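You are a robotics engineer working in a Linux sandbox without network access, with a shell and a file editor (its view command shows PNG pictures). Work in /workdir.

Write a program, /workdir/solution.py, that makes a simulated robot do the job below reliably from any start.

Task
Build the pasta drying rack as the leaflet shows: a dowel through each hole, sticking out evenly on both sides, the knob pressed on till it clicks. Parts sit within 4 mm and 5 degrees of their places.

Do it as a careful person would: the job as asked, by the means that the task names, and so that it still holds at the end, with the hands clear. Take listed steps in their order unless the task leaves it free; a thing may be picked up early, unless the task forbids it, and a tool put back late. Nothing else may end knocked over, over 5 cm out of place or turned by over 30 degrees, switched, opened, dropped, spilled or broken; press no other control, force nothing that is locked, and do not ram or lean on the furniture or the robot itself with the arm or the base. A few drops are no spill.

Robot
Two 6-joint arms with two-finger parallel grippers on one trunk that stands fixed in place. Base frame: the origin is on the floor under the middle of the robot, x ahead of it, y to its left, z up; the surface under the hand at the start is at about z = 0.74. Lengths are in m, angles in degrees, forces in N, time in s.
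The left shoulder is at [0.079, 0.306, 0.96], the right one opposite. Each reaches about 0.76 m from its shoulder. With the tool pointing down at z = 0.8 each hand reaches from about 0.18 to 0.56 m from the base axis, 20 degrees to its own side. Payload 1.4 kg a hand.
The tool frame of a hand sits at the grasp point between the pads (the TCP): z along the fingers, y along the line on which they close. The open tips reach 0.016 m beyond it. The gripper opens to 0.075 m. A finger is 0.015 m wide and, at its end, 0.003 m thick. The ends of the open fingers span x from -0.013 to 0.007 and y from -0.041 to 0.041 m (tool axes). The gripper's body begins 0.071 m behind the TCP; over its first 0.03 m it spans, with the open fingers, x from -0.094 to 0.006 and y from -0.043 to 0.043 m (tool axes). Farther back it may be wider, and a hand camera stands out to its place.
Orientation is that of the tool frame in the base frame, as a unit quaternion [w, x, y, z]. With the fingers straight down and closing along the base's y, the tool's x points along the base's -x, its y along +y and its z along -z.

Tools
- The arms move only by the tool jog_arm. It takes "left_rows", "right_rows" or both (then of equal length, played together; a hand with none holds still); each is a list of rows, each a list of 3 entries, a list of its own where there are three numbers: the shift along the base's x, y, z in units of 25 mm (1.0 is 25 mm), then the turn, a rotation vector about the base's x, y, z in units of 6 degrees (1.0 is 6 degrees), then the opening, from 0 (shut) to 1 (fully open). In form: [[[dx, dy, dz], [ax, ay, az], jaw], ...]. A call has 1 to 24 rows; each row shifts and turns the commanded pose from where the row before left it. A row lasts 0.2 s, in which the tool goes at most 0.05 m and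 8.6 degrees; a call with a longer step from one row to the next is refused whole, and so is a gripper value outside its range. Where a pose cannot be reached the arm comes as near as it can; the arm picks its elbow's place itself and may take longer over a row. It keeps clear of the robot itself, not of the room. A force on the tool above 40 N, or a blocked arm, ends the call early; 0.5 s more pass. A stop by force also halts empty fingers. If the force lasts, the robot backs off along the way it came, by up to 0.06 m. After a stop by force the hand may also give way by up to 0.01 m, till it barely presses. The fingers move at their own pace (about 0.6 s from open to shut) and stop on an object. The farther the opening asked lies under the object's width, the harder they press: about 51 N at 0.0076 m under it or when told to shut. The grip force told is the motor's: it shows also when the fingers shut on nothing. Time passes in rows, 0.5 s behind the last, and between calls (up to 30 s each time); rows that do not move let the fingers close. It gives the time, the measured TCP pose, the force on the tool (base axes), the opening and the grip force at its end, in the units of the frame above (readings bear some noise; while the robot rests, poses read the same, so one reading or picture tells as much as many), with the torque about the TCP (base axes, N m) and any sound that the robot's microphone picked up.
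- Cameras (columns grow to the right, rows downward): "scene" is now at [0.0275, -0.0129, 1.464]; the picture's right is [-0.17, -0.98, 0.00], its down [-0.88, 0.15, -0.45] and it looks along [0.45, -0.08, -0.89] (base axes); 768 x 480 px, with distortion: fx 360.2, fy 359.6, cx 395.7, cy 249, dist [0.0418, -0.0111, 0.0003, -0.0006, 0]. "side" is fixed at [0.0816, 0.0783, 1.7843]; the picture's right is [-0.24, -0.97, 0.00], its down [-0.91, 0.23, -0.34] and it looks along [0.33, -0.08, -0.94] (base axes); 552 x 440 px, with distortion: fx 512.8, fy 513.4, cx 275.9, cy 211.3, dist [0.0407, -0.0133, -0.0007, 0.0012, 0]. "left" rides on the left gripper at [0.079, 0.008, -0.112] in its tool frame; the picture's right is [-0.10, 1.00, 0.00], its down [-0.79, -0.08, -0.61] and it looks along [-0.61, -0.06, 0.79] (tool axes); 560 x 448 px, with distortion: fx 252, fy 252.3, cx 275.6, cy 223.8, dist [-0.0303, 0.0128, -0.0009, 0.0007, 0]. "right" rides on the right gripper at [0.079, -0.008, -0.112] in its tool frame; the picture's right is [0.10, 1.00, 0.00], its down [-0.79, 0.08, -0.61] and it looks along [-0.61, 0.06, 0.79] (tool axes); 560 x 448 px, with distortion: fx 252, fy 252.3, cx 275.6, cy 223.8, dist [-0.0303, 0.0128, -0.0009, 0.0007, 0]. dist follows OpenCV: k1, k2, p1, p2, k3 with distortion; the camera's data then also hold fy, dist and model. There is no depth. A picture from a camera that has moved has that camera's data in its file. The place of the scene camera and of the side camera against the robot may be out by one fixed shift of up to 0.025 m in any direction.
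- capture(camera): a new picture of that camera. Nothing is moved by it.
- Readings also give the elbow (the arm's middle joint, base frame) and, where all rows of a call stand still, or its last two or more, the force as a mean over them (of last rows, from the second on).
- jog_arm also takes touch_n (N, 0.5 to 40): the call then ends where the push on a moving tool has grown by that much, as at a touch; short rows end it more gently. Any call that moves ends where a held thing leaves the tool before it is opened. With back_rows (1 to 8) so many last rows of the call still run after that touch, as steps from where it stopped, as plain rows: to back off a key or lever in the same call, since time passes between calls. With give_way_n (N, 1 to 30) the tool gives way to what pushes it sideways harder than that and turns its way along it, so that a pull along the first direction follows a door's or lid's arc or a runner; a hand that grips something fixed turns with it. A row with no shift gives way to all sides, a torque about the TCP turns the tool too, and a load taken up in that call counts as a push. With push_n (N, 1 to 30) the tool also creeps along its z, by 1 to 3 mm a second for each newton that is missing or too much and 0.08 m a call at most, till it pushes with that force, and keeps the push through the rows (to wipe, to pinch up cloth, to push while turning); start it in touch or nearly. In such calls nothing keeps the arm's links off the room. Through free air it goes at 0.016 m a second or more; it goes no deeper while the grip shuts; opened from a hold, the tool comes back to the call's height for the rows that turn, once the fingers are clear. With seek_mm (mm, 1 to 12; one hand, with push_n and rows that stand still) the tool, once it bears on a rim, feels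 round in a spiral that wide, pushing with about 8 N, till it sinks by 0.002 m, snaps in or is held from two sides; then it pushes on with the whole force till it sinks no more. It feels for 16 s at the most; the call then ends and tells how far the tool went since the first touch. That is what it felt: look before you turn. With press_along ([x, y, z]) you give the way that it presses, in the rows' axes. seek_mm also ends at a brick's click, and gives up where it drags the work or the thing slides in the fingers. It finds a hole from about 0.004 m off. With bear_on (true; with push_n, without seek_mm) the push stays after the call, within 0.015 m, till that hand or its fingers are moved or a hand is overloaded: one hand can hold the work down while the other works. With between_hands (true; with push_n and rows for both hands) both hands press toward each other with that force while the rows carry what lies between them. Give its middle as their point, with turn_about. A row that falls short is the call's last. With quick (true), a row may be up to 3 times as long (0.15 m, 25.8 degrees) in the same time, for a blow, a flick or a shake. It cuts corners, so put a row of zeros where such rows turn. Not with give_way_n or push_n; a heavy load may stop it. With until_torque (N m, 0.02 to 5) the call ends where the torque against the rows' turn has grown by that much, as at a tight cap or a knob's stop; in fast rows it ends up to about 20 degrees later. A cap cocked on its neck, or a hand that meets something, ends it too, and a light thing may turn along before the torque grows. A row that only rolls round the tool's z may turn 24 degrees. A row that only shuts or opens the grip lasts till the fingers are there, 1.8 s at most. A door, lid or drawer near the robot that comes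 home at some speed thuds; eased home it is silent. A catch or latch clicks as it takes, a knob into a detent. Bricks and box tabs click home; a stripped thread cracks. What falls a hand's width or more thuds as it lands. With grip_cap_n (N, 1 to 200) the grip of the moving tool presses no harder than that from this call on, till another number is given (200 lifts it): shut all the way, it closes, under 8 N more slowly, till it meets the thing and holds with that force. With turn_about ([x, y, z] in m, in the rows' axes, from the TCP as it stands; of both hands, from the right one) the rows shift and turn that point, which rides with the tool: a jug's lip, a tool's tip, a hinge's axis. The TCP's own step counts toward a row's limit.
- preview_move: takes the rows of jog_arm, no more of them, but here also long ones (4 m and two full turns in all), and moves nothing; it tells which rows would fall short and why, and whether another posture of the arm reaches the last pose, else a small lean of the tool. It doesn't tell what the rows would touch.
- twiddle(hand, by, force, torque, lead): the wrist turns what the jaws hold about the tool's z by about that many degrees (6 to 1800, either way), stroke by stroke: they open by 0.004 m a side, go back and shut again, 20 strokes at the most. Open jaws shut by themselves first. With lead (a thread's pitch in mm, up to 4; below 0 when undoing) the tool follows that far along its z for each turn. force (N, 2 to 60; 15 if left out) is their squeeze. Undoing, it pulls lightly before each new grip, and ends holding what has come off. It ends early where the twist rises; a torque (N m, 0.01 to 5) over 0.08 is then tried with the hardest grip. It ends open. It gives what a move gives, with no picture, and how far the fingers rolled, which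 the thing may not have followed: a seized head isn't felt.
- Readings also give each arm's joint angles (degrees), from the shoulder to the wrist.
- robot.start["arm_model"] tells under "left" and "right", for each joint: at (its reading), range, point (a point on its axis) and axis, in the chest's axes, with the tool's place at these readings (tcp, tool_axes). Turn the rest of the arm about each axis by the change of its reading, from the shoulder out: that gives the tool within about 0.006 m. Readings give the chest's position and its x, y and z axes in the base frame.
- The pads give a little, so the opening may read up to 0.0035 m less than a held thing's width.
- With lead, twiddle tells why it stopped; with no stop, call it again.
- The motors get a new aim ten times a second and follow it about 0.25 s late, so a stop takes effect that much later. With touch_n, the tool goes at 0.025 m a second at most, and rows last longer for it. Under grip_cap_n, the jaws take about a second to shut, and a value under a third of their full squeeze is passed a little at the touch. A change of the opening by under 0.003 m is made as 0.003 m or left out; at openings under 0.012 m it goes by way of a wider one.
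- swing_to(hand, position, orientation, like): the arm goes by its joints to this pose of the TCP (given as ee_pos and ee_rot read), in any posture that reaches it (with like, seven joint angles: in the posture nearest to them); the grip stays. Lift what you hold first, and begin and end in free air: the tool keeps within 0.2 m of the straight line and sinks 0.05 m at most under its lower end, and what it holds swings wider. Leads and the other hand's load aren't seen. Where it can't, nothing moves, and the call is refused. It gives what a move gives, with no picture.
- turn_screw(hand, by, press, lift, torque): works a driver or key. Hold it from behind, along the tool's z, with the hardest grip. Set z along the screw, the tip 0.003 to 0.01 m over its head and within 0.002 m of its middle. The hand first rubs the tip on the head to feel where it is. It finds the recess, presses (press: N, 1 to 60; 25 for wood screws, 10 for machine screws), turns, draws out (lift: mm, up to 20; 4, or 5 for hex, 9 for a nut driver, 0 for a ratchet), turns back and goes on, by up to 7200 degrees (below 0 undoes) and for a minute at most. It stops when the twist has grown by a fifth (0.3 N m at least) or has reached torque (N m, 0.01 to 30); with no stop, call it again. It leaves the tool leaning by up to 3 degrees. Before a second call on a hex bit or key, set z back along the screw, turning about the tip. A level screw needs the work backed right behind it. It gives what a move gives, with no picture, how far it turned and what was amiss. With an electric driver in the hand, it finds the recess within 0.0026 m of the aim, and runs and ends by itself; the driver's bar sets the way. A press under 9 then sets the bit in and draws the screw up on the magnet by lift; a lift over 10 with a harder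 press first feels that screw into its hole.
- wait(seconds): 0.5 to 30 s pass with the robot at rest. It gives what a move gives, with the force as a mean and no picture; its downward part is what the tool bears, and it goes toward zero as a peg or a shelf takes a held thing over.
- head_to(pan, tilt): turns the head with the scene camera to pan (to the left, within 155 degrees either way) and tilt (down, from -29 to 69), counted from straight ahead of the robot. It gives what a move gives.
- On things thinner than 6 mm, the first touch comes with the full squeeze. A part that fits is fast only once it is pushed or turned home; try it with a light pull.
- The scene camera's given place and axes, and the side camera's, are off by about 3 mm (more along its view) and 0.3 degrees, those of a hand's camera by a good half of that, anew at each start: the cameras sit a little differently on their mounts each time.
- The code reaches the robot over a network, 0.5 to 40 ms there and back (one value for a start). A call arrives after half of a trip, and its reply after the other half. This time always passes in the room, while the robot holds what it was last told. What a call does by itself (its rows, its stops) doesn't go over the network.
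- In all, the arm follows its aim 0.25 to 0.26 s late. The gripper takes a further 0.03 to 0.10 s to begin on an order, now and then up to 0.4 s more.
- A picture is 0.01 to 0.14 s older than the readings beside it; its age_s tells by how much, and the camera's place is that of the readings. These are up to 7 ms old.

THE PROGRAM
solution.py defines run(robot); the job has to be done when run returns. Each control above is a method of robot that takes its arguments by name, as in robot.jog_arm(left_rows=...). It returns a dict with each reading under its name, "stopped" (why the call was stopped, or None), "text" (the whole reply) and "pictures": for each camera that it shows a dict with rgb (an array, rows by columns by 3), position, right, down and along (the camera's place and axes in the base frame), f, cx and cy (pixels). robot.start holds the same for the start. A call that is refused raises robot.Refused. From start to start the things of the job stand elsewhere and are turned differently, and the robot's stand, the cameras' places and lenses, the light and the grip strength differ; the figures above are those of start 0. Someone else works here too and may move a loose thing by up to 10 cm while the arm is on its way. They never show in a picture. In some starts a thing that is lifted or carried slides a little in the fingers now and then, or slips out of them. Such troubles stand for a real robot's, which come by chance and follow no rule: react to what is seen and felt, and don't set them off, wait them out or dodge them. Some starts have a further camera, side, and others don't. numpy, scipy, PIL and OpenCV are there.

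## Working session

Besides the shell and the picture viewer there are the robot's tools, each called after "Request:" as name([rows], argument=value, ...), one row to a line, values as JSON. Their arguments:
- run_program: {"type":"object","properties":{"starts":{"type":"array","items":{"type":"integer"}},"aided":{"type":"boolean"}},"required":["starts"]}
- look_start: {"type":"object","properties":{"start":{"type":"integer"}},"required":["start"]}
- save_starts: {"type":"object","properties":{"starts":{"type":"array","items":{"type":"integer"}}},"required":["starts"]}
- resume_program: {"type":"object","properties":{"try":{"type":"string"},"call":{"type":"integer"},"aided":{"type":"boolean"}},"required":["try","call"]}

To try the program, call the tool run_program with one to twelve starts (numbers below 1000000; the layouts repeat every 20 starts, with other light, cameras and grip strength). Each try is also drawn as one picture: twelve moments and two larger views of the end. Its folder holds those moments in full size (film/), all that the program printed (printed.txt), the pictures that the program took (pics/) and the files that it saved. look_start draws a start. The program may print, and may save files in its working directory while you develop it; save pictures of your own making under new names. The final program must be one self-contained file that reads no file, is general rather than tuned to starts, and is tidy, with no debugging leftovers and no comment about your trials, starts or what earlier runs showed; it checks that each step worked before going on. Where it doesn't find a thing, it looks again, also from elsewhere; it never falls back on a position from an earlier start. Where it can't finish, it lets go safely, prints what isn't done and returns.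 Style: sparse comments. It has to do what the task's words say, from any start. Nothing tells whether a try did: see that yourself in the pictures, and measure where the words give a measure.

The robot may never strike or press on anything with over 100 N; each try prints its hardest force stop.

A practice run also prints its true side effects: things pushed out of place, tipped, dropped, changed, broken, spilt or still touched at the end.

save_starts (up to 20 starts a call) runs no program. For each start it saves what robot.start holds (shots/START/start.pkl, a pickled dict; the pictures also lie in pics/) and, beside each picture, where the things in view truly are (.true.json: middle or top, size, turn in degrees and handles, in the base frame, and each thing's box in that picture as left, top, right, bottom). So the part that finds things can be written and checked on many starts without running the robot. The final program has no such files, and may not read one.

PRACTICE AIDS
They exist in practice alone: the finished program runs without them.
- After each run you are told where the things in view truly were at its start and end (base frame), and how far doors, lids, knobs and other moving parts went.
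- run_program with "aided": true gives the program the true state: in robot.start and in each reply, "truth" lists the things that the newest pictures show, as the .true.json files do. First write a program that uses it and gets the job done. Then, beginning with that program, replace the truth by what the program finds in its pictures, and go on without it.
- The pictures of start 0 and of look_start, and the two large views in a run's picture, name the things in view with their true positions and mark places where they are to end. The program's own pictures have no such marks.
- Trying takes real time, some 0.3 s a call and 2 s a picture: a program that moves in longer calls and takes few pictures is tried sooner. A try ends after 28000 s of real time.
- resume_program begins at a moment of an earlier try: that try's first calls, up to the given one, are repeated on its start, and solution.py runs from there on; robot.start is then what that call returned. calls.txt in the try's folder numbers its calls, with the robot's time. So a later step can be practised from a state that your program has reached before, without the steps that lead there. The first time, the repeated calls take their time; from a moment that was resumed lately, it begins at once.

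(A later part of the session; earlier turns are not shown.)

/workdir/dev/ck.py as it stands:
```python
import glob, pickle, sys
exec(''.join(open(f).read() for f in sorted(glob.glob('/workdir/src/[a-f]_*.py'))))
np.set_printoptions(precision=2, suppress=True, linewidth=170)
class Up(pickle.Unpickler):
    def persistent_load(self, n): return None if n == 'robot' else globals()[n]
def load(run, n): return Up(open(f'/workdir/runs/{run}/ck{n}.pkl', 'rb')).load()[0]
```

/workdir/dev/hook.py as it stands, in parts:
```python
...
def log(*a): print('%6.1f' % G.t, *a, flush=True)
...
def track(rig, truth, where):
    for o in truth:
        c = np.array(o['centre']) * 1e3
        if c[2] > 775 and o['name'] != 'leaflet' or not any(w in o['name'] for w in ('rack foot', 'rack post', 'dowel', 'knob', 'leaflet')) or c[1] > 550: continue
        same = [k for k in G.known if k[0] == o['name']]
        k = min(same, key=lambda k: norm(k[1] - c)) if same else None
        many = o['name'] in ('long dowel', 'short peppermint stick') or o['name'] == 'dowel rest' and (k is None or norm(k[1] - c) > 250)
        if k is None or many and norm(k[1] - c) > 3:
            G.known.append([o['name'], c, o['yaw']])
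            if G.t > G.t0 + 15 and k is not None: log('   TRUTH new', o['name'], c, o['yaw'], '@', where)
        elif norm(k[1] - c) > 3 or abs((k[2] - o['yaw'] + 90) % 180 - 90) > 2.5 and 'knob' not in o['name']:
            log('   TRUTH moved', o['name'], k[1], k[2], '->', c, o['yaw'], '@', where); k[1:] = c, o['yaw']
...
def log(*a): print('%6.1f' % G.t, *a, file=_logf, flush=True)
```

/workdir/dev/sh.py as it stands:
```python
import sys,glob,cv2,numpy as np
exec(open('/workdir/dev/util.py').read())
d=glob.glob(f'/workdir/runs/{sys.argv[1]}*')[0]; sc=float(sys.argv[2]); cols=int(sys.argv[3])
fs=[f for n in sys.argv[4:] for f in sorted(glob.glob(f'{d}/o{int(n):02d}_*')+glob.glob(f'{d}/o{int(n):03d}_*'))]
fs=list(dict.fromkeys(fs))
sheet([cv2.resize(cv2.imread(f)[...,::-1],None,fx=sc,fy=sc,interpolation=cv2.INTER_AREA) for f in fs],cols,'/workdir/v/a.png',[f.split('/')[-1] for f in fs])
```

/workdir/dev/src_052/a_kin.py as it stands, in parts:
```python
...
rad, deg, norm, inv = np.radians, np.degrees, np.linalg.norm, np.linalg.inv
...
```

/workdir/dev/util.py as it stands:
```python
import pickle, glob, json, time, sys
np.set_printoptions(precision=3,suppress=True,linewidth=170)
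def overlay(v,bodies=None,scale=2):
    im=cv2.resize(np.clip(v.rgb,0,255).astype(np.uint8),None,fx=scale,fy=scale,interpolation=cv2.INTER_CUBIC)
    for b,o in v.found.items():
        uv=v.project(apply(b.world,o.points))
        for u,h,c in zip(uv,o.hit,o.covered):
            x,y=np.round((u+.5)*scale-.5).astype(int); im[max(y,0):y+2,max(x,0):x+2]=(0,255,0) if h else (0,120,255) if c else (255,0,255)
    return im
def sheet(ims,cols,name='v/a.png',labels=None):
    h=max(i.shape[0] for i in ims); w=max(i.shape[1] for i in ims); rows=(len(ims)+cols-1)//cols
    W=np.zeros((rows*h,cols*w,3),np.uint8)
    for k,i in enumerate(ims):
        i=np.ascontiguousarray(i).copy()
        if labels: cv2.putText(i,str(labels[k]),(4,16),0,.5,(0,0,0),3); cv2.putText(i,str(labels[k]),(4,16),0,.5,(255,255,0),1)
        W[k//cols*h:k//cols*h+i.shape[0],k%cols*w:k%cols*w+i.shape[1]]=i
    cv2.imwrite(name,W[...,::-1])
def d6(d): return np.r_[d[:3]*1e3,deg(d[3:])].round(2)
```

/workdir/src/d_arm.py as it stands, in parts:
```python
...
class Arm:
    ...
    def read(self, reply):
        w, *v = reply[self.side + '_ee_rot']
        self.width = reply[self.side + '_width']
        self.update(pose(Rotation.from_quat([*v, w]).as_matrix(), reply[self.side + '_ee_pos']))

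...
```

View /workdir/v/a.png

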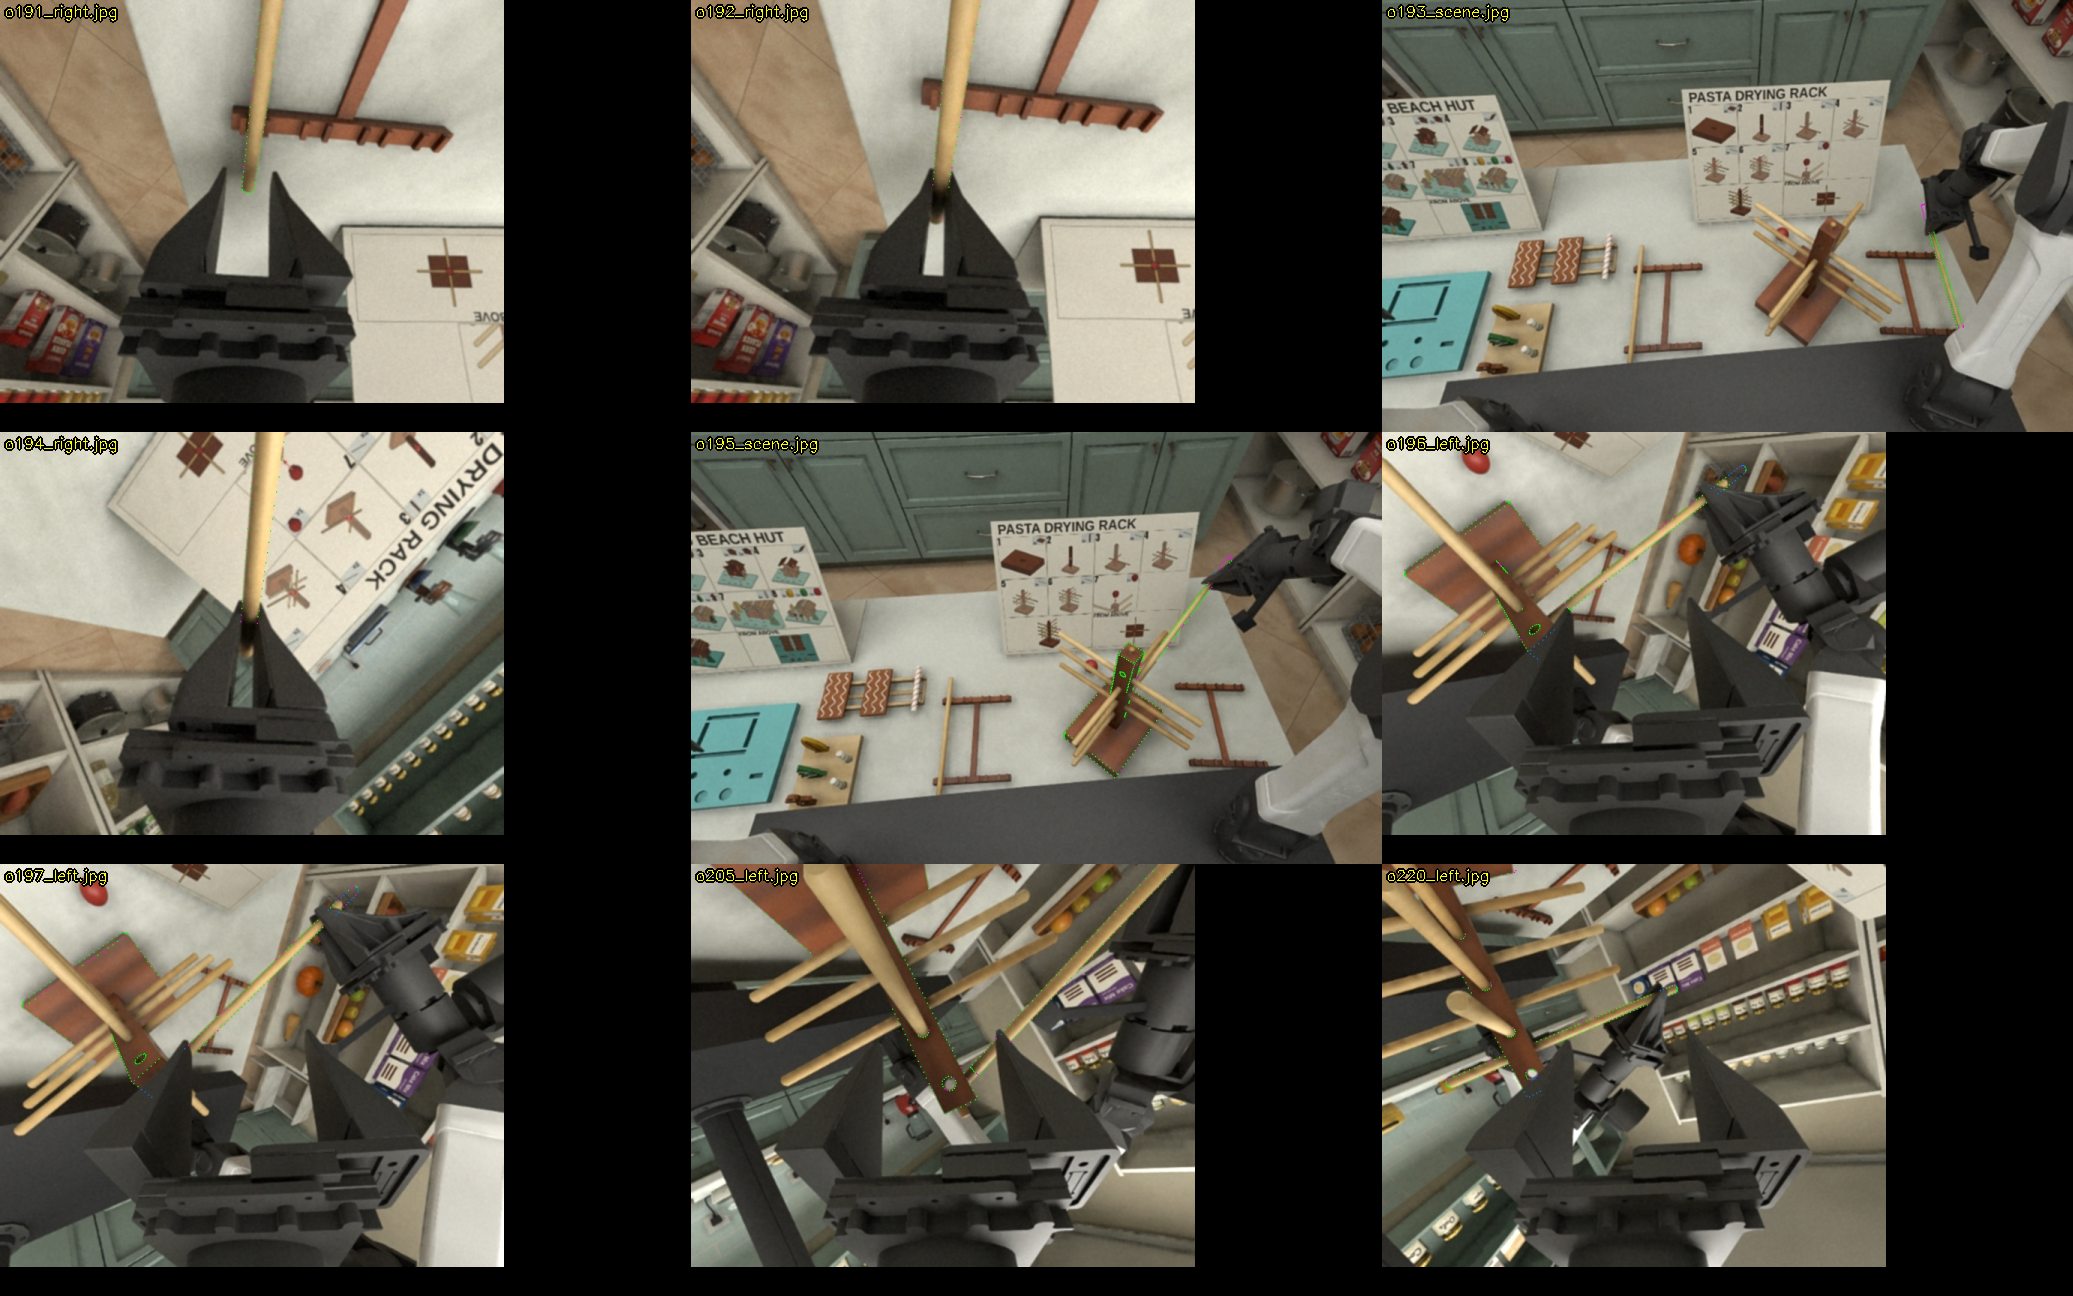

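```bash
cd /workdir; cat dev/an36.py; python dev/an36.py 054 2>&1 | cut -c1-200 | head -100
```

```text
exec(open('/workdir/dev/ck.py').read())
import re
for d in sorted(sum([glob.glob(f'/workdir/runs/{r}_start*') for r in sys.argv[1:]], [])):
    try: rec = pickle.load(open(d + '/rec.pkl', 'rb'))
    except Exception: continue
    lines = open(d + '/log.txt').read().split('\n'); out = []
    ent = [(float(l.split()[0]), i) for i, l in enumerate(lines) if ' entered' in l]
    for t, i in ent:
        r = min(rec, key=lambda r: abs(r['t'] - t))
        held = [k for k, (T, p) in r['things'].items() if p in ('left', 'right') and k[0] == 'd']
        if not held or 'p' not in r['things']: continue
        D, P = r['things'][held[0]][0], r['things']['p'][0]
        w = D[:3, 0]; roll = deg(np.arctan2(np.cross(Z, D[:3, 2]) @ w, D[2, 2]))
        sl = next((l for l in lines[i:] if ' slide ' in l), '')
        leans = [float(x) for x in re.findall(r'/(-?[\d.]+)\)', sl)]
        out.append('%4.0f%s%s' % (roll, 'J' if 'JAM' in sl else ' ', '(%.1f)' % np.median(leans[:6]) if leans else ''))
    print(d[-11:], *out)
054_start20   45 (0.1)  -45 (0.2)   60 (0.1)  -60 (0.0)   60 (-0.1)  -60 (0.9)   60 (0.1)  -60 (0.2)
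054_start21   44 (0.2)  -45 (0.2)   45 (0.5)  -45 (-0.1)   44 (1.5)  -45 (0.0)   45 (0.4)  -45 (0.5)
054_start22  -45 (-0.1)   60 (1.6)  -45 (-0.1)   60 (1.6)  -45 (-0.4)   74 (1.5)  -45J(1.4)   45 (-0.4)
054_start24   45 (0.1)  -45J(0.6)   45 (0.0)  -46 (0.3)   45 (0.2)  -45 (0.7)   45J(0.1)  -45 (0.6)
054_start29  -45 (-0.1)   46 (1.1)  -45 (-0.1)  -45 (0.1)  -45 (-0.1)  -45 (0.3)  -45 (0.3)   45 (0.2)
054_start32  -44 (0.3)   45 (0.2)  -60 (0.2)   45 (0.4)  -60 (0.3)   45 (0.6)   60 (0.0)   60 (0.6)
054_start37   45 (0.4)   45 (0.1)   45 (0.3)   45 (0.2)  -45 (0.4)   45 (0.1)  -45 (0.4)   45 (0.2)
054_start38  -45 (-0.1)   45 (1.2)  -45 (-0.1)   45 (0.1)  -46 (-0.1)   46 (0.2)  -45 (0.0)   45 (0.0)
054_start39   59 (0.2)  -45 (0.2)   45 (0.1)  -45 (0.3)   45 (0.2)  -45 (-0.1)   45 (0.0)  -45 (1.3)
```

```bash
cd /workdir; for s in 29 32 37 38 39 20 21 24; do echo == $s; grep -h "TROUBLE\|REGRIP\|JAM\|twist\|TRUTH moved\|ASTRAY\|!!\|force\|slid .*\(-\| \)[0-9][0-9]$" runs/054_start$s/log.txt | cut -c1-200; grep TRUE runs/054_start$s/log.txt | tail -1; done
```

```text
== 29
 118.6    TRUTH moved rack post [493. 107. 754.] -95.0 -> [436. 114. 754.] -95.0 @ pic 16
 627.3    TRUTH moved dowel rest [ 478. -273.  748.] -95.0 -> [ 477. -276.  748.] -94.0 @ pic 191
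 859.1    !! ['heard: snap']
 917.8    TRUE post [557. -60. 889.] 0:-1.4 1:0.8 2:-0.6 3:-0.8 4:-1.4 5:1.4 6:0.8 7:0.0 | est -1.5 0.4 -1.2 -0.8 -1.4 1.3 -0.4 0.1
== 32
 117.0    TRUTH moved rack foot [462.  44. 755.] 157.0 -> [487.  44. 755.] -135.0 @ pic 16
 839.4  REGRIP [ 2.8   2.9  -0.03]
 890.3  REGRIP [ 1.71  1.74 -0.01]
 932.6  REGRIP [-1.63 -1.65  0.01]
 964.1 TROUBLE dowel 7 is not in the middle @ ['even_out:1827', 'thread:1814']
1043.3  REGRIP [ 2.52 -2.48 -0.01]
1235.7    !! ['heard: snap']
1299.0    TRUE post [488.  43. 889.] 0:1.4 1:0.0 2:2.8 3:-1.4 4:0.0 5:-1.4 6:0.0 7:0.0 | est 1.0 -1.2 1.9 -2.3 0.0 -2.2 0.1 -1.4
== 37
 100.5    TRUTH moved rack foot [498. -33. 755.] -9.0 -> [475. -88. 755.] -11.0 @ pic 10
 100.5   see x4 10r f 12/72 | moved [0. 0. 0. 0. 0. 0.] ASTRAY f
 100.5 TROUBLE the foot is not where it was @ ['place_foot:1664', 'move:1625', 'fetch:1520', 'pick:1469', 'grasp:1447', 'confirm:1427']
 137.6    TRUTH moved rack foot [475. -88. 755.] -11.0 -> [481. -49. 755.] 45.0 @ pic 18
 385.6    TRUTH moved rack foot [481. -49. 755.] 45.0 -> [484. -51. 755.] 46.0 @ pic 92
 832.6  REGRIP [ 1.76 -1.73 -0.01]
 959.2    !! ['heard: snap']
1015.3    TRUE post [483. -51. 889.] 0:1.4 1:0.7 2:1.4 3:2.8 4:-2.1 5:-1.4 6:1.4 7:1.4 | est 1.5 0.2 1.3 1.8 -1.7 -1.4 1.0 1.1
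== 38
 123.2    TRUTH moved rack foot [486.  -9. 755.] -74.0 -> [474. -26. 755.] -136.0 @ pic 16
 553.8    twist [-26.32  26.49   1.09]
 825.5  REGRIP [-2.94  2.87  0.  ]
 872.5  REGRIP [-1.82  1.79  0.  ]
 929.4  REGRIP [-1.72 -1.74 -0.  ]
1033.3  REGRIP [ 2.11  2.14 -0.  ]
1197.2    !! ['heard: snap']
1254.5    TRUE post [474. -26. 889.] 0:0.0 1:2.8 2:0.7 3:-0.7 4:-1.4 5:-0.7 6:-0.7 7:-0.7 | est 0.5 2.1 0.5 -1.8 -1.5 -1.0 -0.2 -2.1
== 39
 114.8    TRUTH moved rack foot [278. -66. 755.] -80.0 -> [316. -82. 755.] -134.0 @ pic 16
 199.7    TRUTH moved red knob [ 431. -122.  756.] -34.0 -> [430.  53. 756.] -168.0 @ pic 38
 220.8    !! ['stopped in row 3 (left hand): the held thing left the tool; the commanded pose is now the measured one']
 220.8 TROUBLE the dowel slipped out of the left hand @ ['thread:1804', 'fetch:1520', 'pick:1471', 'back_off:1014', 'shift:898', 'play:890', 'feel:1134']
 832.8  REGRIP [ 2.3   2.28 -0.01]
 882.4  REGRIP [ 2.18 -2.21 -0.02]
1002.2    !! ['heard: snap']
1055.8    TRUE post [316. -82. 889.] 0:0.7 1:-2.1 2:0.0 3:0.7 4:-1.4 5:-0.7 6:-0.7 7:-0.7 | est 0.1 -1.9 -0.5 1.5 -1.7 -1.2 -1.5 -0.7
== 20
 135.8    TRUTH moved rack foot [ 379. -183.  755.] -179.0 -> [ 419. -154.  755.] -135.0 @ pic 16
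 788.3  REGRIP [2.64 2.65 0.01]
 896.6  REGRIP [2.89 2.88 0.  ]
 901.2   see x4 237r d2 4/18 | moved [ 0.  0.  0. -0. -0. -0.] ASTRAY d2
 901.2 TROUBLE the dowel is not where it was @ ['even_out:1827', 'thread:1813', 'regrip:1757', 'grasp:1447', 'confirm:1427']
 970.3  REGRIP [ 1.87 -1.91 -0.01]
 982.2    slid 246 dowel -60
 989.1 TROUBLE the left hand missed the dowel @ ['even_out:1827', 'thread:1813', 'regrip:1757', 'grasp:1454']
1002.0    slid 248 dowel 60
1060.4  REGRIP [2.56 2.54 0.  ]
1064.8   see x4 254r d2 3/18 | moved [ 0.  0.  0. -0. -0. -0.] ASTRAY d2
1064.8 TROUBLE the dowel is not where it was @ ['even_out:1827', 'thread:1813', 'regrip:1757', 'grasp:1447', 'confirm:1427']
1141.1  REGRIP [2.76 2.75 0.01]
1263.9    !! ['heard: snap']
1319.6    TRUE post [ 420. -155.  889.] 0:-1.4 1:-2.1 2:-1.4 3:2.1 4:1.4 5:0.7 6:1.4 7:1.4 | est -1.8 -2.5 -1.6 1.9 0.5 0.5 0.6 0.3
== 21
 123.5    TRUTH moved red knob [ 249. -128.  756.] -98.0 -> [ 225. -146.  756.] -99.0 @ pic 16
 151.9    TRUTH moved rack foot [404. -90. 755.] -105.0 -> [345. -90. 755.] -134.0 @ pic 23
 233.9    TRUTH moved red knob [ 225. -146.  756.] -99.0 -> [264.  34. 756.] -39.0 @ pic 43
 844.1    !! ['heard: snap']
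 912.8  REGRIP [ 2.23  2.15 -0.01]
 965.0  REGRIP [-1.76  1.84  0.  ]
1045.3    TRUE post [345. -91. 889.] 0:0.0 1:1.4 2:-2.1 3:0.0 4:-0.7 5:1.4 6:-0.7 7:1.4 | est -0.5 0.6 -2.0 -0.3 -0.3 1.4 -1.0 0.7
== 24
 117.4    TRUTH moved rack foot [353.  -6. 755.] -102.0 -> [314. -28. 755.] -137.0 @ pic 16
 193.4    TRUTH moved red knob [ 222. -118.  756.] 59.0 -> [238.  94. 756.] 73.0 @ pic 38
 332.6  slide 135(2.0/0.1) 117(1.4/0.1) 98(1.3/0.1) 80(1.3/1.0) 63(1.2/1.5) 44(1.4/1.9) 24(1.1/1.9) JAM 0(0.9/0.4) foot [-0.7  0.7  0.1]
 656.3    slid 188 dowel -15
 667.3    slid 190 dowel -12
 678.6    slid 192 dowel -12
 684.0    slid 193 dowel 41
 697.4  slide 138(1.8/0.0) 117(1.6/0.1) 97(1.8/0.1) 77(1.5/0.1) 57(1.7/0.1) 36(1.5/0.1) JAM 31(1.6/0.1) TW JAM 32(1.4/0.0) TW 31(1.7/0.0) TW 20(1.2/0.0) TW 10(2.1/-0.1) TW 1(-1.8/0.1) foot [-0.1 -0.1 
 829.5  REGRIP [ 1.98  2.01 -0.01]
1000.6 TROUBLE the knob would not go in @ ['press_knob:1835', 'enter:1614']
1044.7    !! ['heard: snap']
1093.1    TRUE post [313. -26. 889.] 0:-0.7 1:0.7 2:-1.4 3:-0.7 4:1.4 5:-2.8 6:0.7 7:-1.4 | est -0.8 -0.3 -1.8 -1.0 1.1 -2.3 1.0 -1.4
```

```bash
cd /workdir; awk '/STEP 14/,/STEP 15/' runs/054_start24/log.txt | grep -v "ERR [0-9 ]*f \[[^]]*\]$" | cut -c1-250; awk '/STEP 17/,/STEP 18/' runs/054_start24/log.txt | cut -c1-250;  python dev/sh.py 054_start24 0.6 3 186 187 188 190 192 193; cp v/a.png v/b.png; python dev/sh.py 054_start20 0.6 3 237 245 246 247 248 254
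```

```text
 596.3 STEP 14 thread 6 0.0052
 596.3  pick d2 left grasp 14 comfort 24 [306.92 334.99 757.53]
 605.8    ERR 170 d2 [ 4. -6.  0.]
 608.2    ERR 171 d2 [ 4. -5.  0.]
 616.1    ERR 172 173 d2 [ 2. -6.  2.]
 616.1  held width 0.0087
 616.1  enter d2 left comfort 24 way [-0.7  -0.71 -0.03]
 619.2    ERR 174 175 d2 [ 1. -5.  3.] f [14. -7. -0.]
 624.5    ERR 176 d2 [-3. -5.  4.] f [14. -7. -0.]
 626.0    ERR 177 d2 [-1. -5.  4.] f [14. -7. -0.]
 627.2    ERR 178 d2 [-2. -4.  4.] f [14. -7. -0.]
 634.2    ERR 179 d2 [-2. -5.  3.] f [15. -6. -0.]
 635.8    ERR 180 d2 [-2. -5.  4.] f [15. -6. -0.]
 637.0    ERR 181 d2 [-2. -5.  3.] f [15. -6. -0.]
 643.7    ERR 182 d2 [-1. -4.  3.] f [15. -6. -0.]
 643.7  entered [97.3 97.4  3.1 -0.1  0.2 -0.1]
 646.3    ERR 183 d2 [-1. -4.  3.] f [15. -6. -0.]
 648.2    ERR 184 d2 [-2. -2.  2.] f [15. -6. -0.]
 656.3    slid 188 dowel -15
 656.3    ERR 188 d2 [-15.  -0.  -0.] f [15. -6. -0.]
 656.3    inhand 188 d2 [-14.4   0.1   2.7   0.   -0.    0. ]
 661.5    ERR 189 d2 [-18.  -0.  -0.] f [15. -6. -0.]
 667.3    slid 190 dowel -12
 667.3    ERR 190 d2 [-30.   0.  -0.] f [15. -6. -0.]
 667.3    inhand 190 d2 [-11.    0.1   2.1  -0.   -0.   -0. ]
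 672.8    ERR 191 d2 [-29.   0.  -0.] f [15. -6. -0.]
 678.6    slid 192 dowel -12
 678.6    ERR 192 d2 [-31.  18.  16.] f [14. -6. -0.]
 678.6    inhand 192 d2 [-11.2   0.    2.2   0.   -0.1   0. ]
 684.0    slid 193 dowel 41
 684.0    inhand 193 d2 [39.4  0.2 -7.8 -0.   0.  -0.1]
 697.4  slide 138(1.8/0.0) 117(1.6/0.1) 97(1.8/0.1) 77(1.5/0.1) 57(1.7/0.1) 36(1.5/0.1) JAM 31(1.6/0.1) TW JAM 32(1.4/0.0) TW 31(1.7/0.0) TW 20(1.2/0.0) TW 10(2.1/-0.1) TW 1(-1.8/0.1) foot [-0.1 -0.1  0. ]
 700.2    TRUE post [314. -27. 889.] 0:-0.7 1:0.0 2:-2.8 3:-0.7 4:1.4 5:-1.4 6:1.4 | est -1.4 0.1 -2.8 1.0 0.9 0.6 0.7
 700.2 checkpoint 14 call 553 cpu 81
 700.2 STEP 15 thread 7 0.0052
 908.0 STEP 17 press_knob
 908.0  pick k left grasp 7 comfort 18 [247.83 104.85 756.09]
 918.1    ERR 243 k [-7.  7.  0.]
 919.5    ERR 244 k [-6.  7.  0.]
 926.7    ERR 245 246 k [-6.  8.  0.]
 926.7  held width 0.0303
 926.7  enter k left comfort 18 way [-0.   -0.01 -1.  ]
 931.5    ERR 247 248 f [16. -8. -1.]
 935.5    ERR 249 250 f [15. -7. -1.]
 936.9    ERR 251 252 f [16. -7. -1.]
 942.5    ERR 253 254 f [16. -7. -1.]
 944.0    ERR 255 256 f [16. -7. -1.]
 950.3    ERR 257 258 f [15. -7. -1.]
 952.1    ERR 259 260 f [16. -7. -1.]
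 954.2    ERR 261 262 f [16. -7. -1.]
 955.6    ERR 263 264 f [16. -7. -1.]
 961.8    ERR 265 266 f [16. -7. -1.]
 963.7    ERR 267 268 f [16. -7. -1.]
 965.2    ERR 269 270 f [16. -7. -1.]
 966.7    ERR 271 272 f [16. -7. -1.]
 968.1    ERR 273 274 f [16. -7. -1.]
 974.5    ERR 275 276 k [-0.  2.  3.] f [16. -8. -1.]
 974.5    inhand 275 276 k [-3.4  1.6 -3.4 -0.5  3.3  1. ]
 977.1    ERR 277 278 f [16. -7. -1.]
 977.1    inhand 277 278 k [ 3.6 -1.   2.6 -0.7  1.   2.2]
 979.4    ERR 279 280 f [16. -7. -1.]
 980.9    ERR 281 282 f [16. -8. -1.]
 982.2    ERR 283 284 f [16. -8. -1.]
 987.1    ERR 285 286 f [15. -7. -1.]
 988.7    ERR 287 288 f [15. -7. -1.]
 990.0    ERR 289 290 f [15. -7. -1.]
 991.4    ERR 291 292 f [15. -7. -1.]
 992.7    ERR 293 294 f [15. -7. -1.]
 998.9    ERR 295 296 f [15. -7. -1.]
1000.6 TROUBLE the knob would not go in @ ['press_knob:1835', 'enter:1614']
1008.6    ERR 297 f [14. -7. -1.]
1008.6   find 297 missing []
1008.6  enter k left comfort 17 way [-0.02  0.01 -1.  ]
1010.3    ERR 298 299 f [15. -6. -1.]
1017.0    ERR 300 301 f [15. -6. -1.]
1018.5    ERR 302 303 f [15. -6. -1.]
1019.8    ERR 304 305 f [15. -6. -1.]
1024.7    ERR 306 307 f [16. -7. -1.]
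1026.3    ERR 308 309 f [16. -7. -1.]
1032.6    ERR 310 311 f [16. -7. -1.]
1032.6  entered [-0.6  1.7  2.7 -0.8 -0.3  0.3]
1044.7    !! ['heard: snap']
1050.4    TRUE post [313. -26. 889.] 0:-0.7 1:0.7 2:-1.4 3:-0.7 4:1.4 5:-2.8 6:0.7 7:-1.4 | est -0.6 -0.3 -1.7 -0.4 1.4 -1.5 1.1 -0.1
1050.4 checkpoint 17 call 852 cpu 104
1050.4 STEP 18 even_out
```

View /workdir/v/b.png

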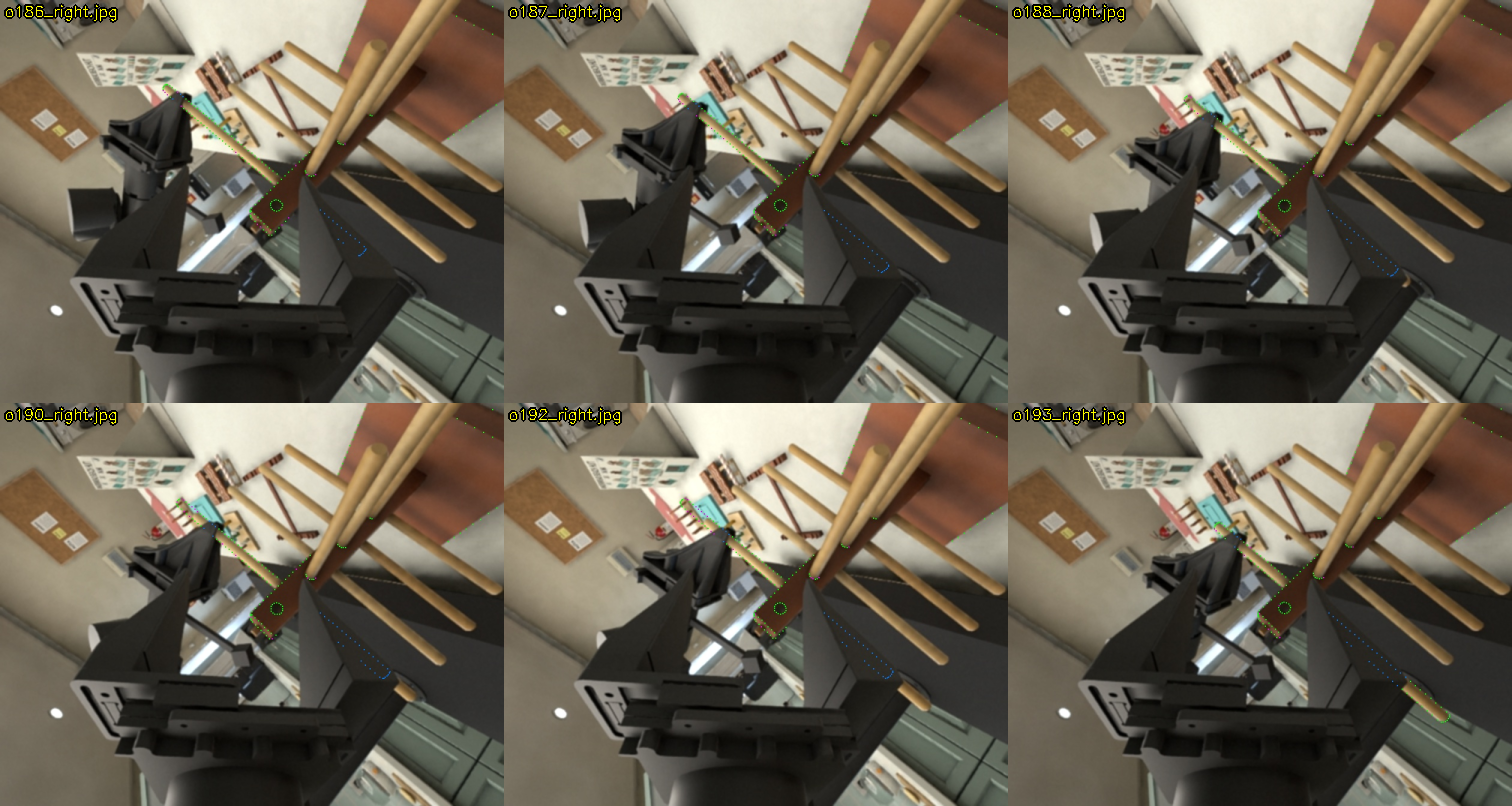

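View /workdir/v/a.png

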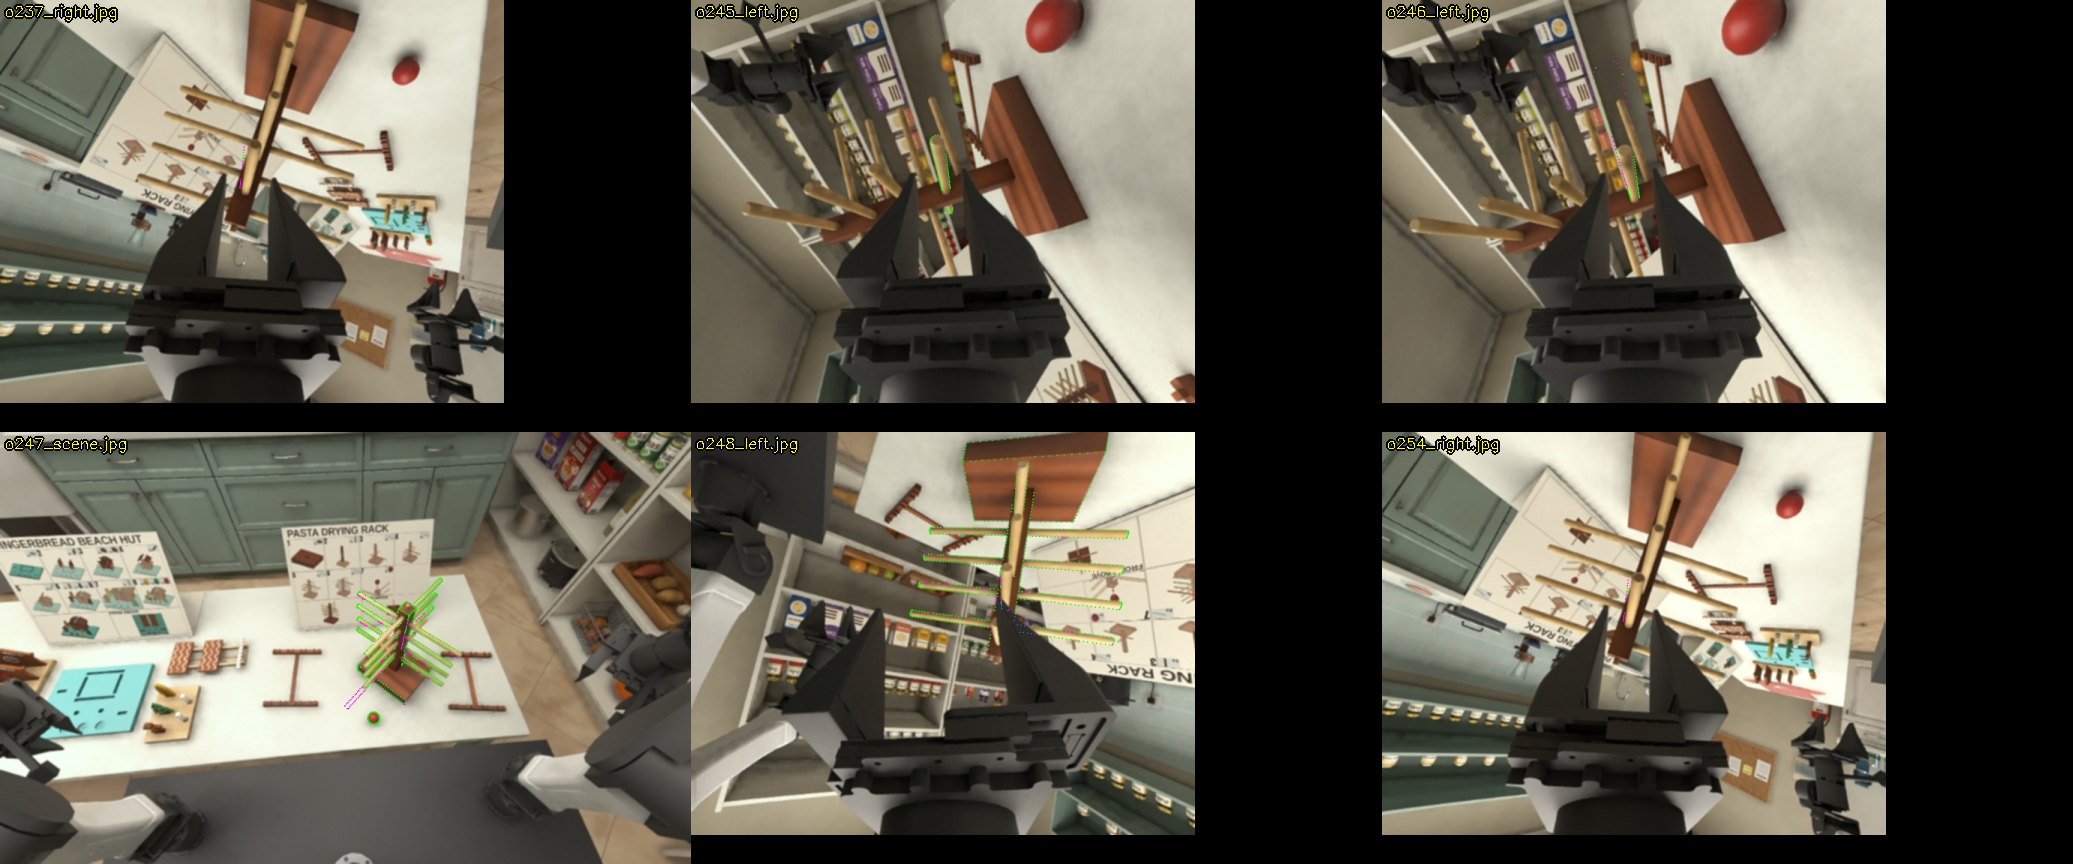

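```bash
cd /workdir; cat dev/ck.py; cat > dev/an40.py <<'E'
exec(open('/workdir/dev/ck.py').read())
import re, collections
tab = collections.defaultdict(list)
def terr(r, name):
    T = r['things'][name][0]
    truth = [o for v in r['views'] for o in v[6]]
    t = [np.array(o['centre']) for o in truth if o['name'] == 'long dowel']
    if not t: return None
    e = min((T[:3, 3] - p for p in t), key=lambda e: norm(np.cross(e, T[:3, 0])) + .2 * norm(e))
    return e
for d in sorted(sum([glob.glob(f'/workdir/runs/{r}_start*') for r in sys.argv[1:]], [])):
    try: rec = pickle.load(open(d + '/rec.pkl', 'rb'))
    except Exception: continue
    lines = open(d + '/log.txt').read().split('\n')
    for i, l in enumerate(lines):
        m = re.match(r'\s*([\d.]+)\s+slid (\d+)( \d+)? (\w+) (-?\d+)', l)
        if not m or m[4] != 'dowel': continue
        rs = [r for r in rec if r['views'][0][2] == int(m[2])]
        if not rs: continue
        r = rs[0]
        nxt = next((x for x in lines[i+1:i+4] if f'ERR {m[2]}' in x), '')
        errs = [float(x) for x in re.findall(r' d\d \[\s*(-?[\d.]+)', nxt)]
        w = [x for x in r['where'] if x not in ('confirm', 'observe')]
        tab[w[-1]].append('%s:%s %s>%s' % (d[-11:].replace('_start', '/'), m[2], m[5], '%.0f' % max(errs, key=abs) if errs else 'ok'))
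for k, v in tab.items(): print('##', k, len(v)); print(' | '.join(v))
E
python dev/an40.py 035 037 054
```

```text
import glob, pickle, sys
exec(''.join(open(f).read() for f in sorted(glob.glob('/workdir/src/[a-f]_*.py'))))
np.set_printoptions(precision=2, suppress=True, linewidth=170)
class Up(pickle.Unpickler):
    def persistent_load(self, n): return None if n == 'robot' else globals()[n]
def load(run, n): return Up(open(f'/workdir/runs/{run}/ck{n}.pkl', 'rb')).load()[0]
## <lambda> 232
/035/1:73 -21>-0 | /035/1:78 -5>ok | /035/1:79 -24>ok | /035/1:88 3>-5 | /035/1:97 14>ok | /035/1:114 -3>-1 | /035/1:143 2>ok | /035/1:160 -14>ok | /035/1:181 -3>ok | /035/1:182 -25>ok | /035/1:184 -3>ok | /035/1:185 -26>ok | /035/1:201 -21>-0 | /035/1:202 -46>0 | /035/1:204 -12>ok | /035/1:205 -38>ok | /035/1:206 -57>ok | /035/1:207 -58>ok | /035/1:210 4>-4 | /035/1:220 -4>-14 | /035/1:221 -6>-14 | /035/1:222 -47>ok | /035/1:223 -40>ok | /035/1:224 -41>ok | /035/3:6 -48>ok | /035/3:7 47>ok | /035/3:69 -2>ok | /035/3:70 -26>-1 | /035/3:93 -4>ok | /035/3:94 -19>ok | /035/3:110 -3>ok | /035/3:111 -3>ok | /035/3:112 -6>ok | /035/3:150 -53>-3 | /035/3:165 -7>ok | /035/3:166 -4>ok | /035/3:167 -4>ok | /035/3:168 -18>ok | /035/3:171 -15>ok | /035/3:172 -40>ok | /035/3:173 -58>ok | /035/3:174 -58>ok | /035/3:175 -57>ok | /035/3:195 9>-7 | /035/3:197 -18>-7 | /035/3:197 6>-7 | /035/3:198 2>-4 | /035/3:213 -22>ok | /035/3:217 -7>ok | /035/3:218 -4>ok | /035/3:222 34>ok | /035/3:228 39>ok | /035/3:228 12>ok | /035/3:237 -30>7 | /035/3:238 -37>7 | /035/3:250 41>ok | /035/3:250 15>ok | /035/3:269 -24>ok | /035/3:280 6>ok | /035/3:290 -2>ok | /035/3:291 17>ok | /035/3:294 25>ok | /035/3:294 -58>ok | /035/5:3 13>ok | /035/5:77 -3>ok | /035/5:88 -10>9 | /035/5:90 -9>10 | /035/5:91 -11>12 | /035/5:92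 -10>12 | /035/5:93 -10>12 | /035/5:94 -10>11 | /035/5:96 -8>12 | /035/5:98 -6>10 | /035/5:99 -10>10 | /035/5:101 2>5 | /035/5:102 1>5 | /035/5:126 -3>ok | /035/5:128 -24>ok | /035/5:162 -18>0 | /035/5:163 -39>-0 | /035/5:168 -18>ok | /035/5:183 -15>1 | /035/5:190 7>-8 | /035/5:218 2>-3 | /035/5:219 2>-2 | /035/5:227 -14>ok | /035/5:228 -41>ok | /035/5:229 -58>ok | /035/5:230 -57>ok | /035/5:234 -6>6 | /035/5:252 -43>-11 | /035/5:253 -58>-11 | /035/5:261 -57>-9 | /035/5:283 51>ok | /035/5:291 43>ok | /035/5:294 -2>ok | /035/5:295 47>ok | /035/5:304 -13>ok | /035/5:307 56>ok | /035/5:317 -48>ok | /035/6:42 -3>2 | /035/6:55 -21>ok | /035/6:56 -34>ok | /035/6:79 -20>ok | /035/6:100 -13>ok | /035/6:103 -6>ok | /035/6:104 -29>ok | /035/6:105 -52>ok | /035/6:120 -2>ok | /035/6:122 -2>ok | /035/6:123 -3>ok | /035/6:147 21>ok | /035/6:153 6>-7 | /035/6:155 4>-6 | /035/6:169 -19>ok | /035/6:170 -38>ok | /035/6:176 -4>ok | /035/6:213 1>ok | /035/6:215 2>ok | /035/6:217 2>ok | /035/6:228 -3>ok | /035/6:229 -38>ok | /035/6:234 -57>ok | /035/6:249 -42>ok | /035/6:255 -56>ok | /035/6:256 -15>ok | /035/6:301 3>ok | /035/6:302 -18>ok | /035/6:303 6>ok | /035/6:307 -59>ok | /035/6:308 -59>ok | /035/6:315 -44>ok | /035/6:323 -8>ok | /035/6:328 -5>ok | /035/6:329 -14>ok | /035/6:334 -12>ok | /035/7:7 -22>ok | /035/7:9 12>ok | /035/7:67 -5>-0 | /035/7:71 -15>ok | /035/7:94 -16>ok | /035/7:95 -18>ok | /035/7:134 -3>ok | /035/7:135 -13>ok | /035/7:136 -4>ok | /035/7:137 -4>ok | /035/7:157 -9>ok | /035/7:213 -3>ok | /035/8:3 -55>ok | /035/8:6 51>ok | /035/8:41 -3>ok | /035/8:44 -2>4 | /035/8:45 -2>4 | /035/8:47 -2>ok | /035/8:73 -8>9 | /035/8:74 -8>10 | /035/8:75 -8>11 | /035/8:76 -8>11 | /035/8:77 -19>11 | /035/8:78 -42>10 | /035/8:79 -8>10 | /035/8:80 -8>11 | /035/8:81 -8>10 | /035/8:82 -8>9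 | /035/8:83 -7>10 | /035/8:104 2>-3 | /035/8:107 55>ok | /035/8:108 36>ok | /035/8:109 11>ok | /035/8:112 2>ok | /035/8:113 2>ok | /035/8:155 6>-5 | /035/8:170 -21>ok | /035/8:174 -19>ok | /035/8:175 -43>ok | /035/8:176 -55>-0 | /035/8:202 2>ok | /035/8:204 8>ok | /035/8:207 5>-5 | /035/8:223 -23>ok | /035/8:224 -48>ok | /035/8:225 -55>ok | /035/8:226 -3>ok | /035/8:228 4>-6 | /035/8:230 -2>ok | /035/8:233 5>ok | /035/8:252 -59>ok | /035/8:269 -3>ok | /035/8:270 -6>ok | 037/29:79 4>ok | 037/29:107 -15>-4 | 037/29:296 21>36 | 037/29:303 -60>-58 | 037/29:305 60>7 | 037/29:316 -9>1 | 037/29:327 -4>4 | 037/32:53 6>ok | 037/32:63 7>-2 | 037/32:77 6>-4 | 037/32:149 -60>-80 | 037/32:156 46>-6 | 037/33:241 6>ok | 037/33:241 -7>ok | 037/34:64 -4>6 | 037/34:154 7>-5 | 037/34:219 12>ok | 037/36:148 5>ok | 037/36:222 7>ok | 054/20:246 -60>-62 | 054/20:248 60>ok | 054/21:201 7>ok | 054/22:3 -10>ok | 054/22:3 -8>ok | 054/22:4 10>ok | 054/22:4 11>ok | 054/22:148 -22>-14 | 054/22:152 20>3 | 054/22:153 -4>3 | 054/22:192 -37>-27 | 054/22:206 21>-5 | 054/22:235 6>11 | 054/22:258 -8>6 | 054/22:360 -4>ok | 054/24:66 -6>-2 | 054/24:188 -15>-15 | 054/24:190 -12>-30 | 054/24:192 -12>-31 | 054/24:193 41>ok | 054/37:228 -7>ok | 054/38:258 -3>ok | 054/39:157 -9>-2 | 054/39:216 4>ok
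```

```bash
cd /workdir; sed -i "s/('confirm', 'observe')\]/('confirm', 'observe', '<lambda>')]/" dev/an40.py; python dev/an40.py 037 054
```

```text
## slide 9
037/29:79 4>ok | 037/32:53 6>ok | 037/32:63 7>-2 | 037/32:77 6>-4 | 037/32:149 -60>-80 | 054/24:188 -15>-15 | 054/24:190 -12>-30 | 054/24:192 -12>-31 | 054/24:193 41>ok
## measure 15
037/29:107 -15>-4 | 037/33:241 6>ok | 037/33:241 -7>ok | 037/34:154 7>-5 | 037/34:219 12>ok | 037/36:148 5>ok | 037/36:222 7>ok | 054/20:248 60>ok | 054/21:201 7>ok | 054/22:235 6>11 | 054/22:258 -8>6 | 054/22:360 -4>ok | 054/37:228 -7>ok | 054/38:258 -3>ok | 054/39:216 4>ok
## put_down 1
037/29:296 21>36
## line_up 11
037/29:303 -60>-58 | 037/29:305 60>7 | 037/29:316 -9>1 | 037/29:327 -4>4 | 037/32:156 46>-6 | 037/34:64 -4>6 | 054/22:152 20>3 | 054/22:153 -4>3 | 054/22:206 21>-5 | 054/24:66 -6>-2 | 054/39:157 -9>-2
## grasp 1
054/20:246 -60>-62
## calibrate 4
054/22:3 -10>ok | 054/22:3 -8>ok | 054/22:4 10>ok | 054/22:4 11>ok
## pick 2
054/22:148 -22>-14 | 054/22:192 -37>-27
```

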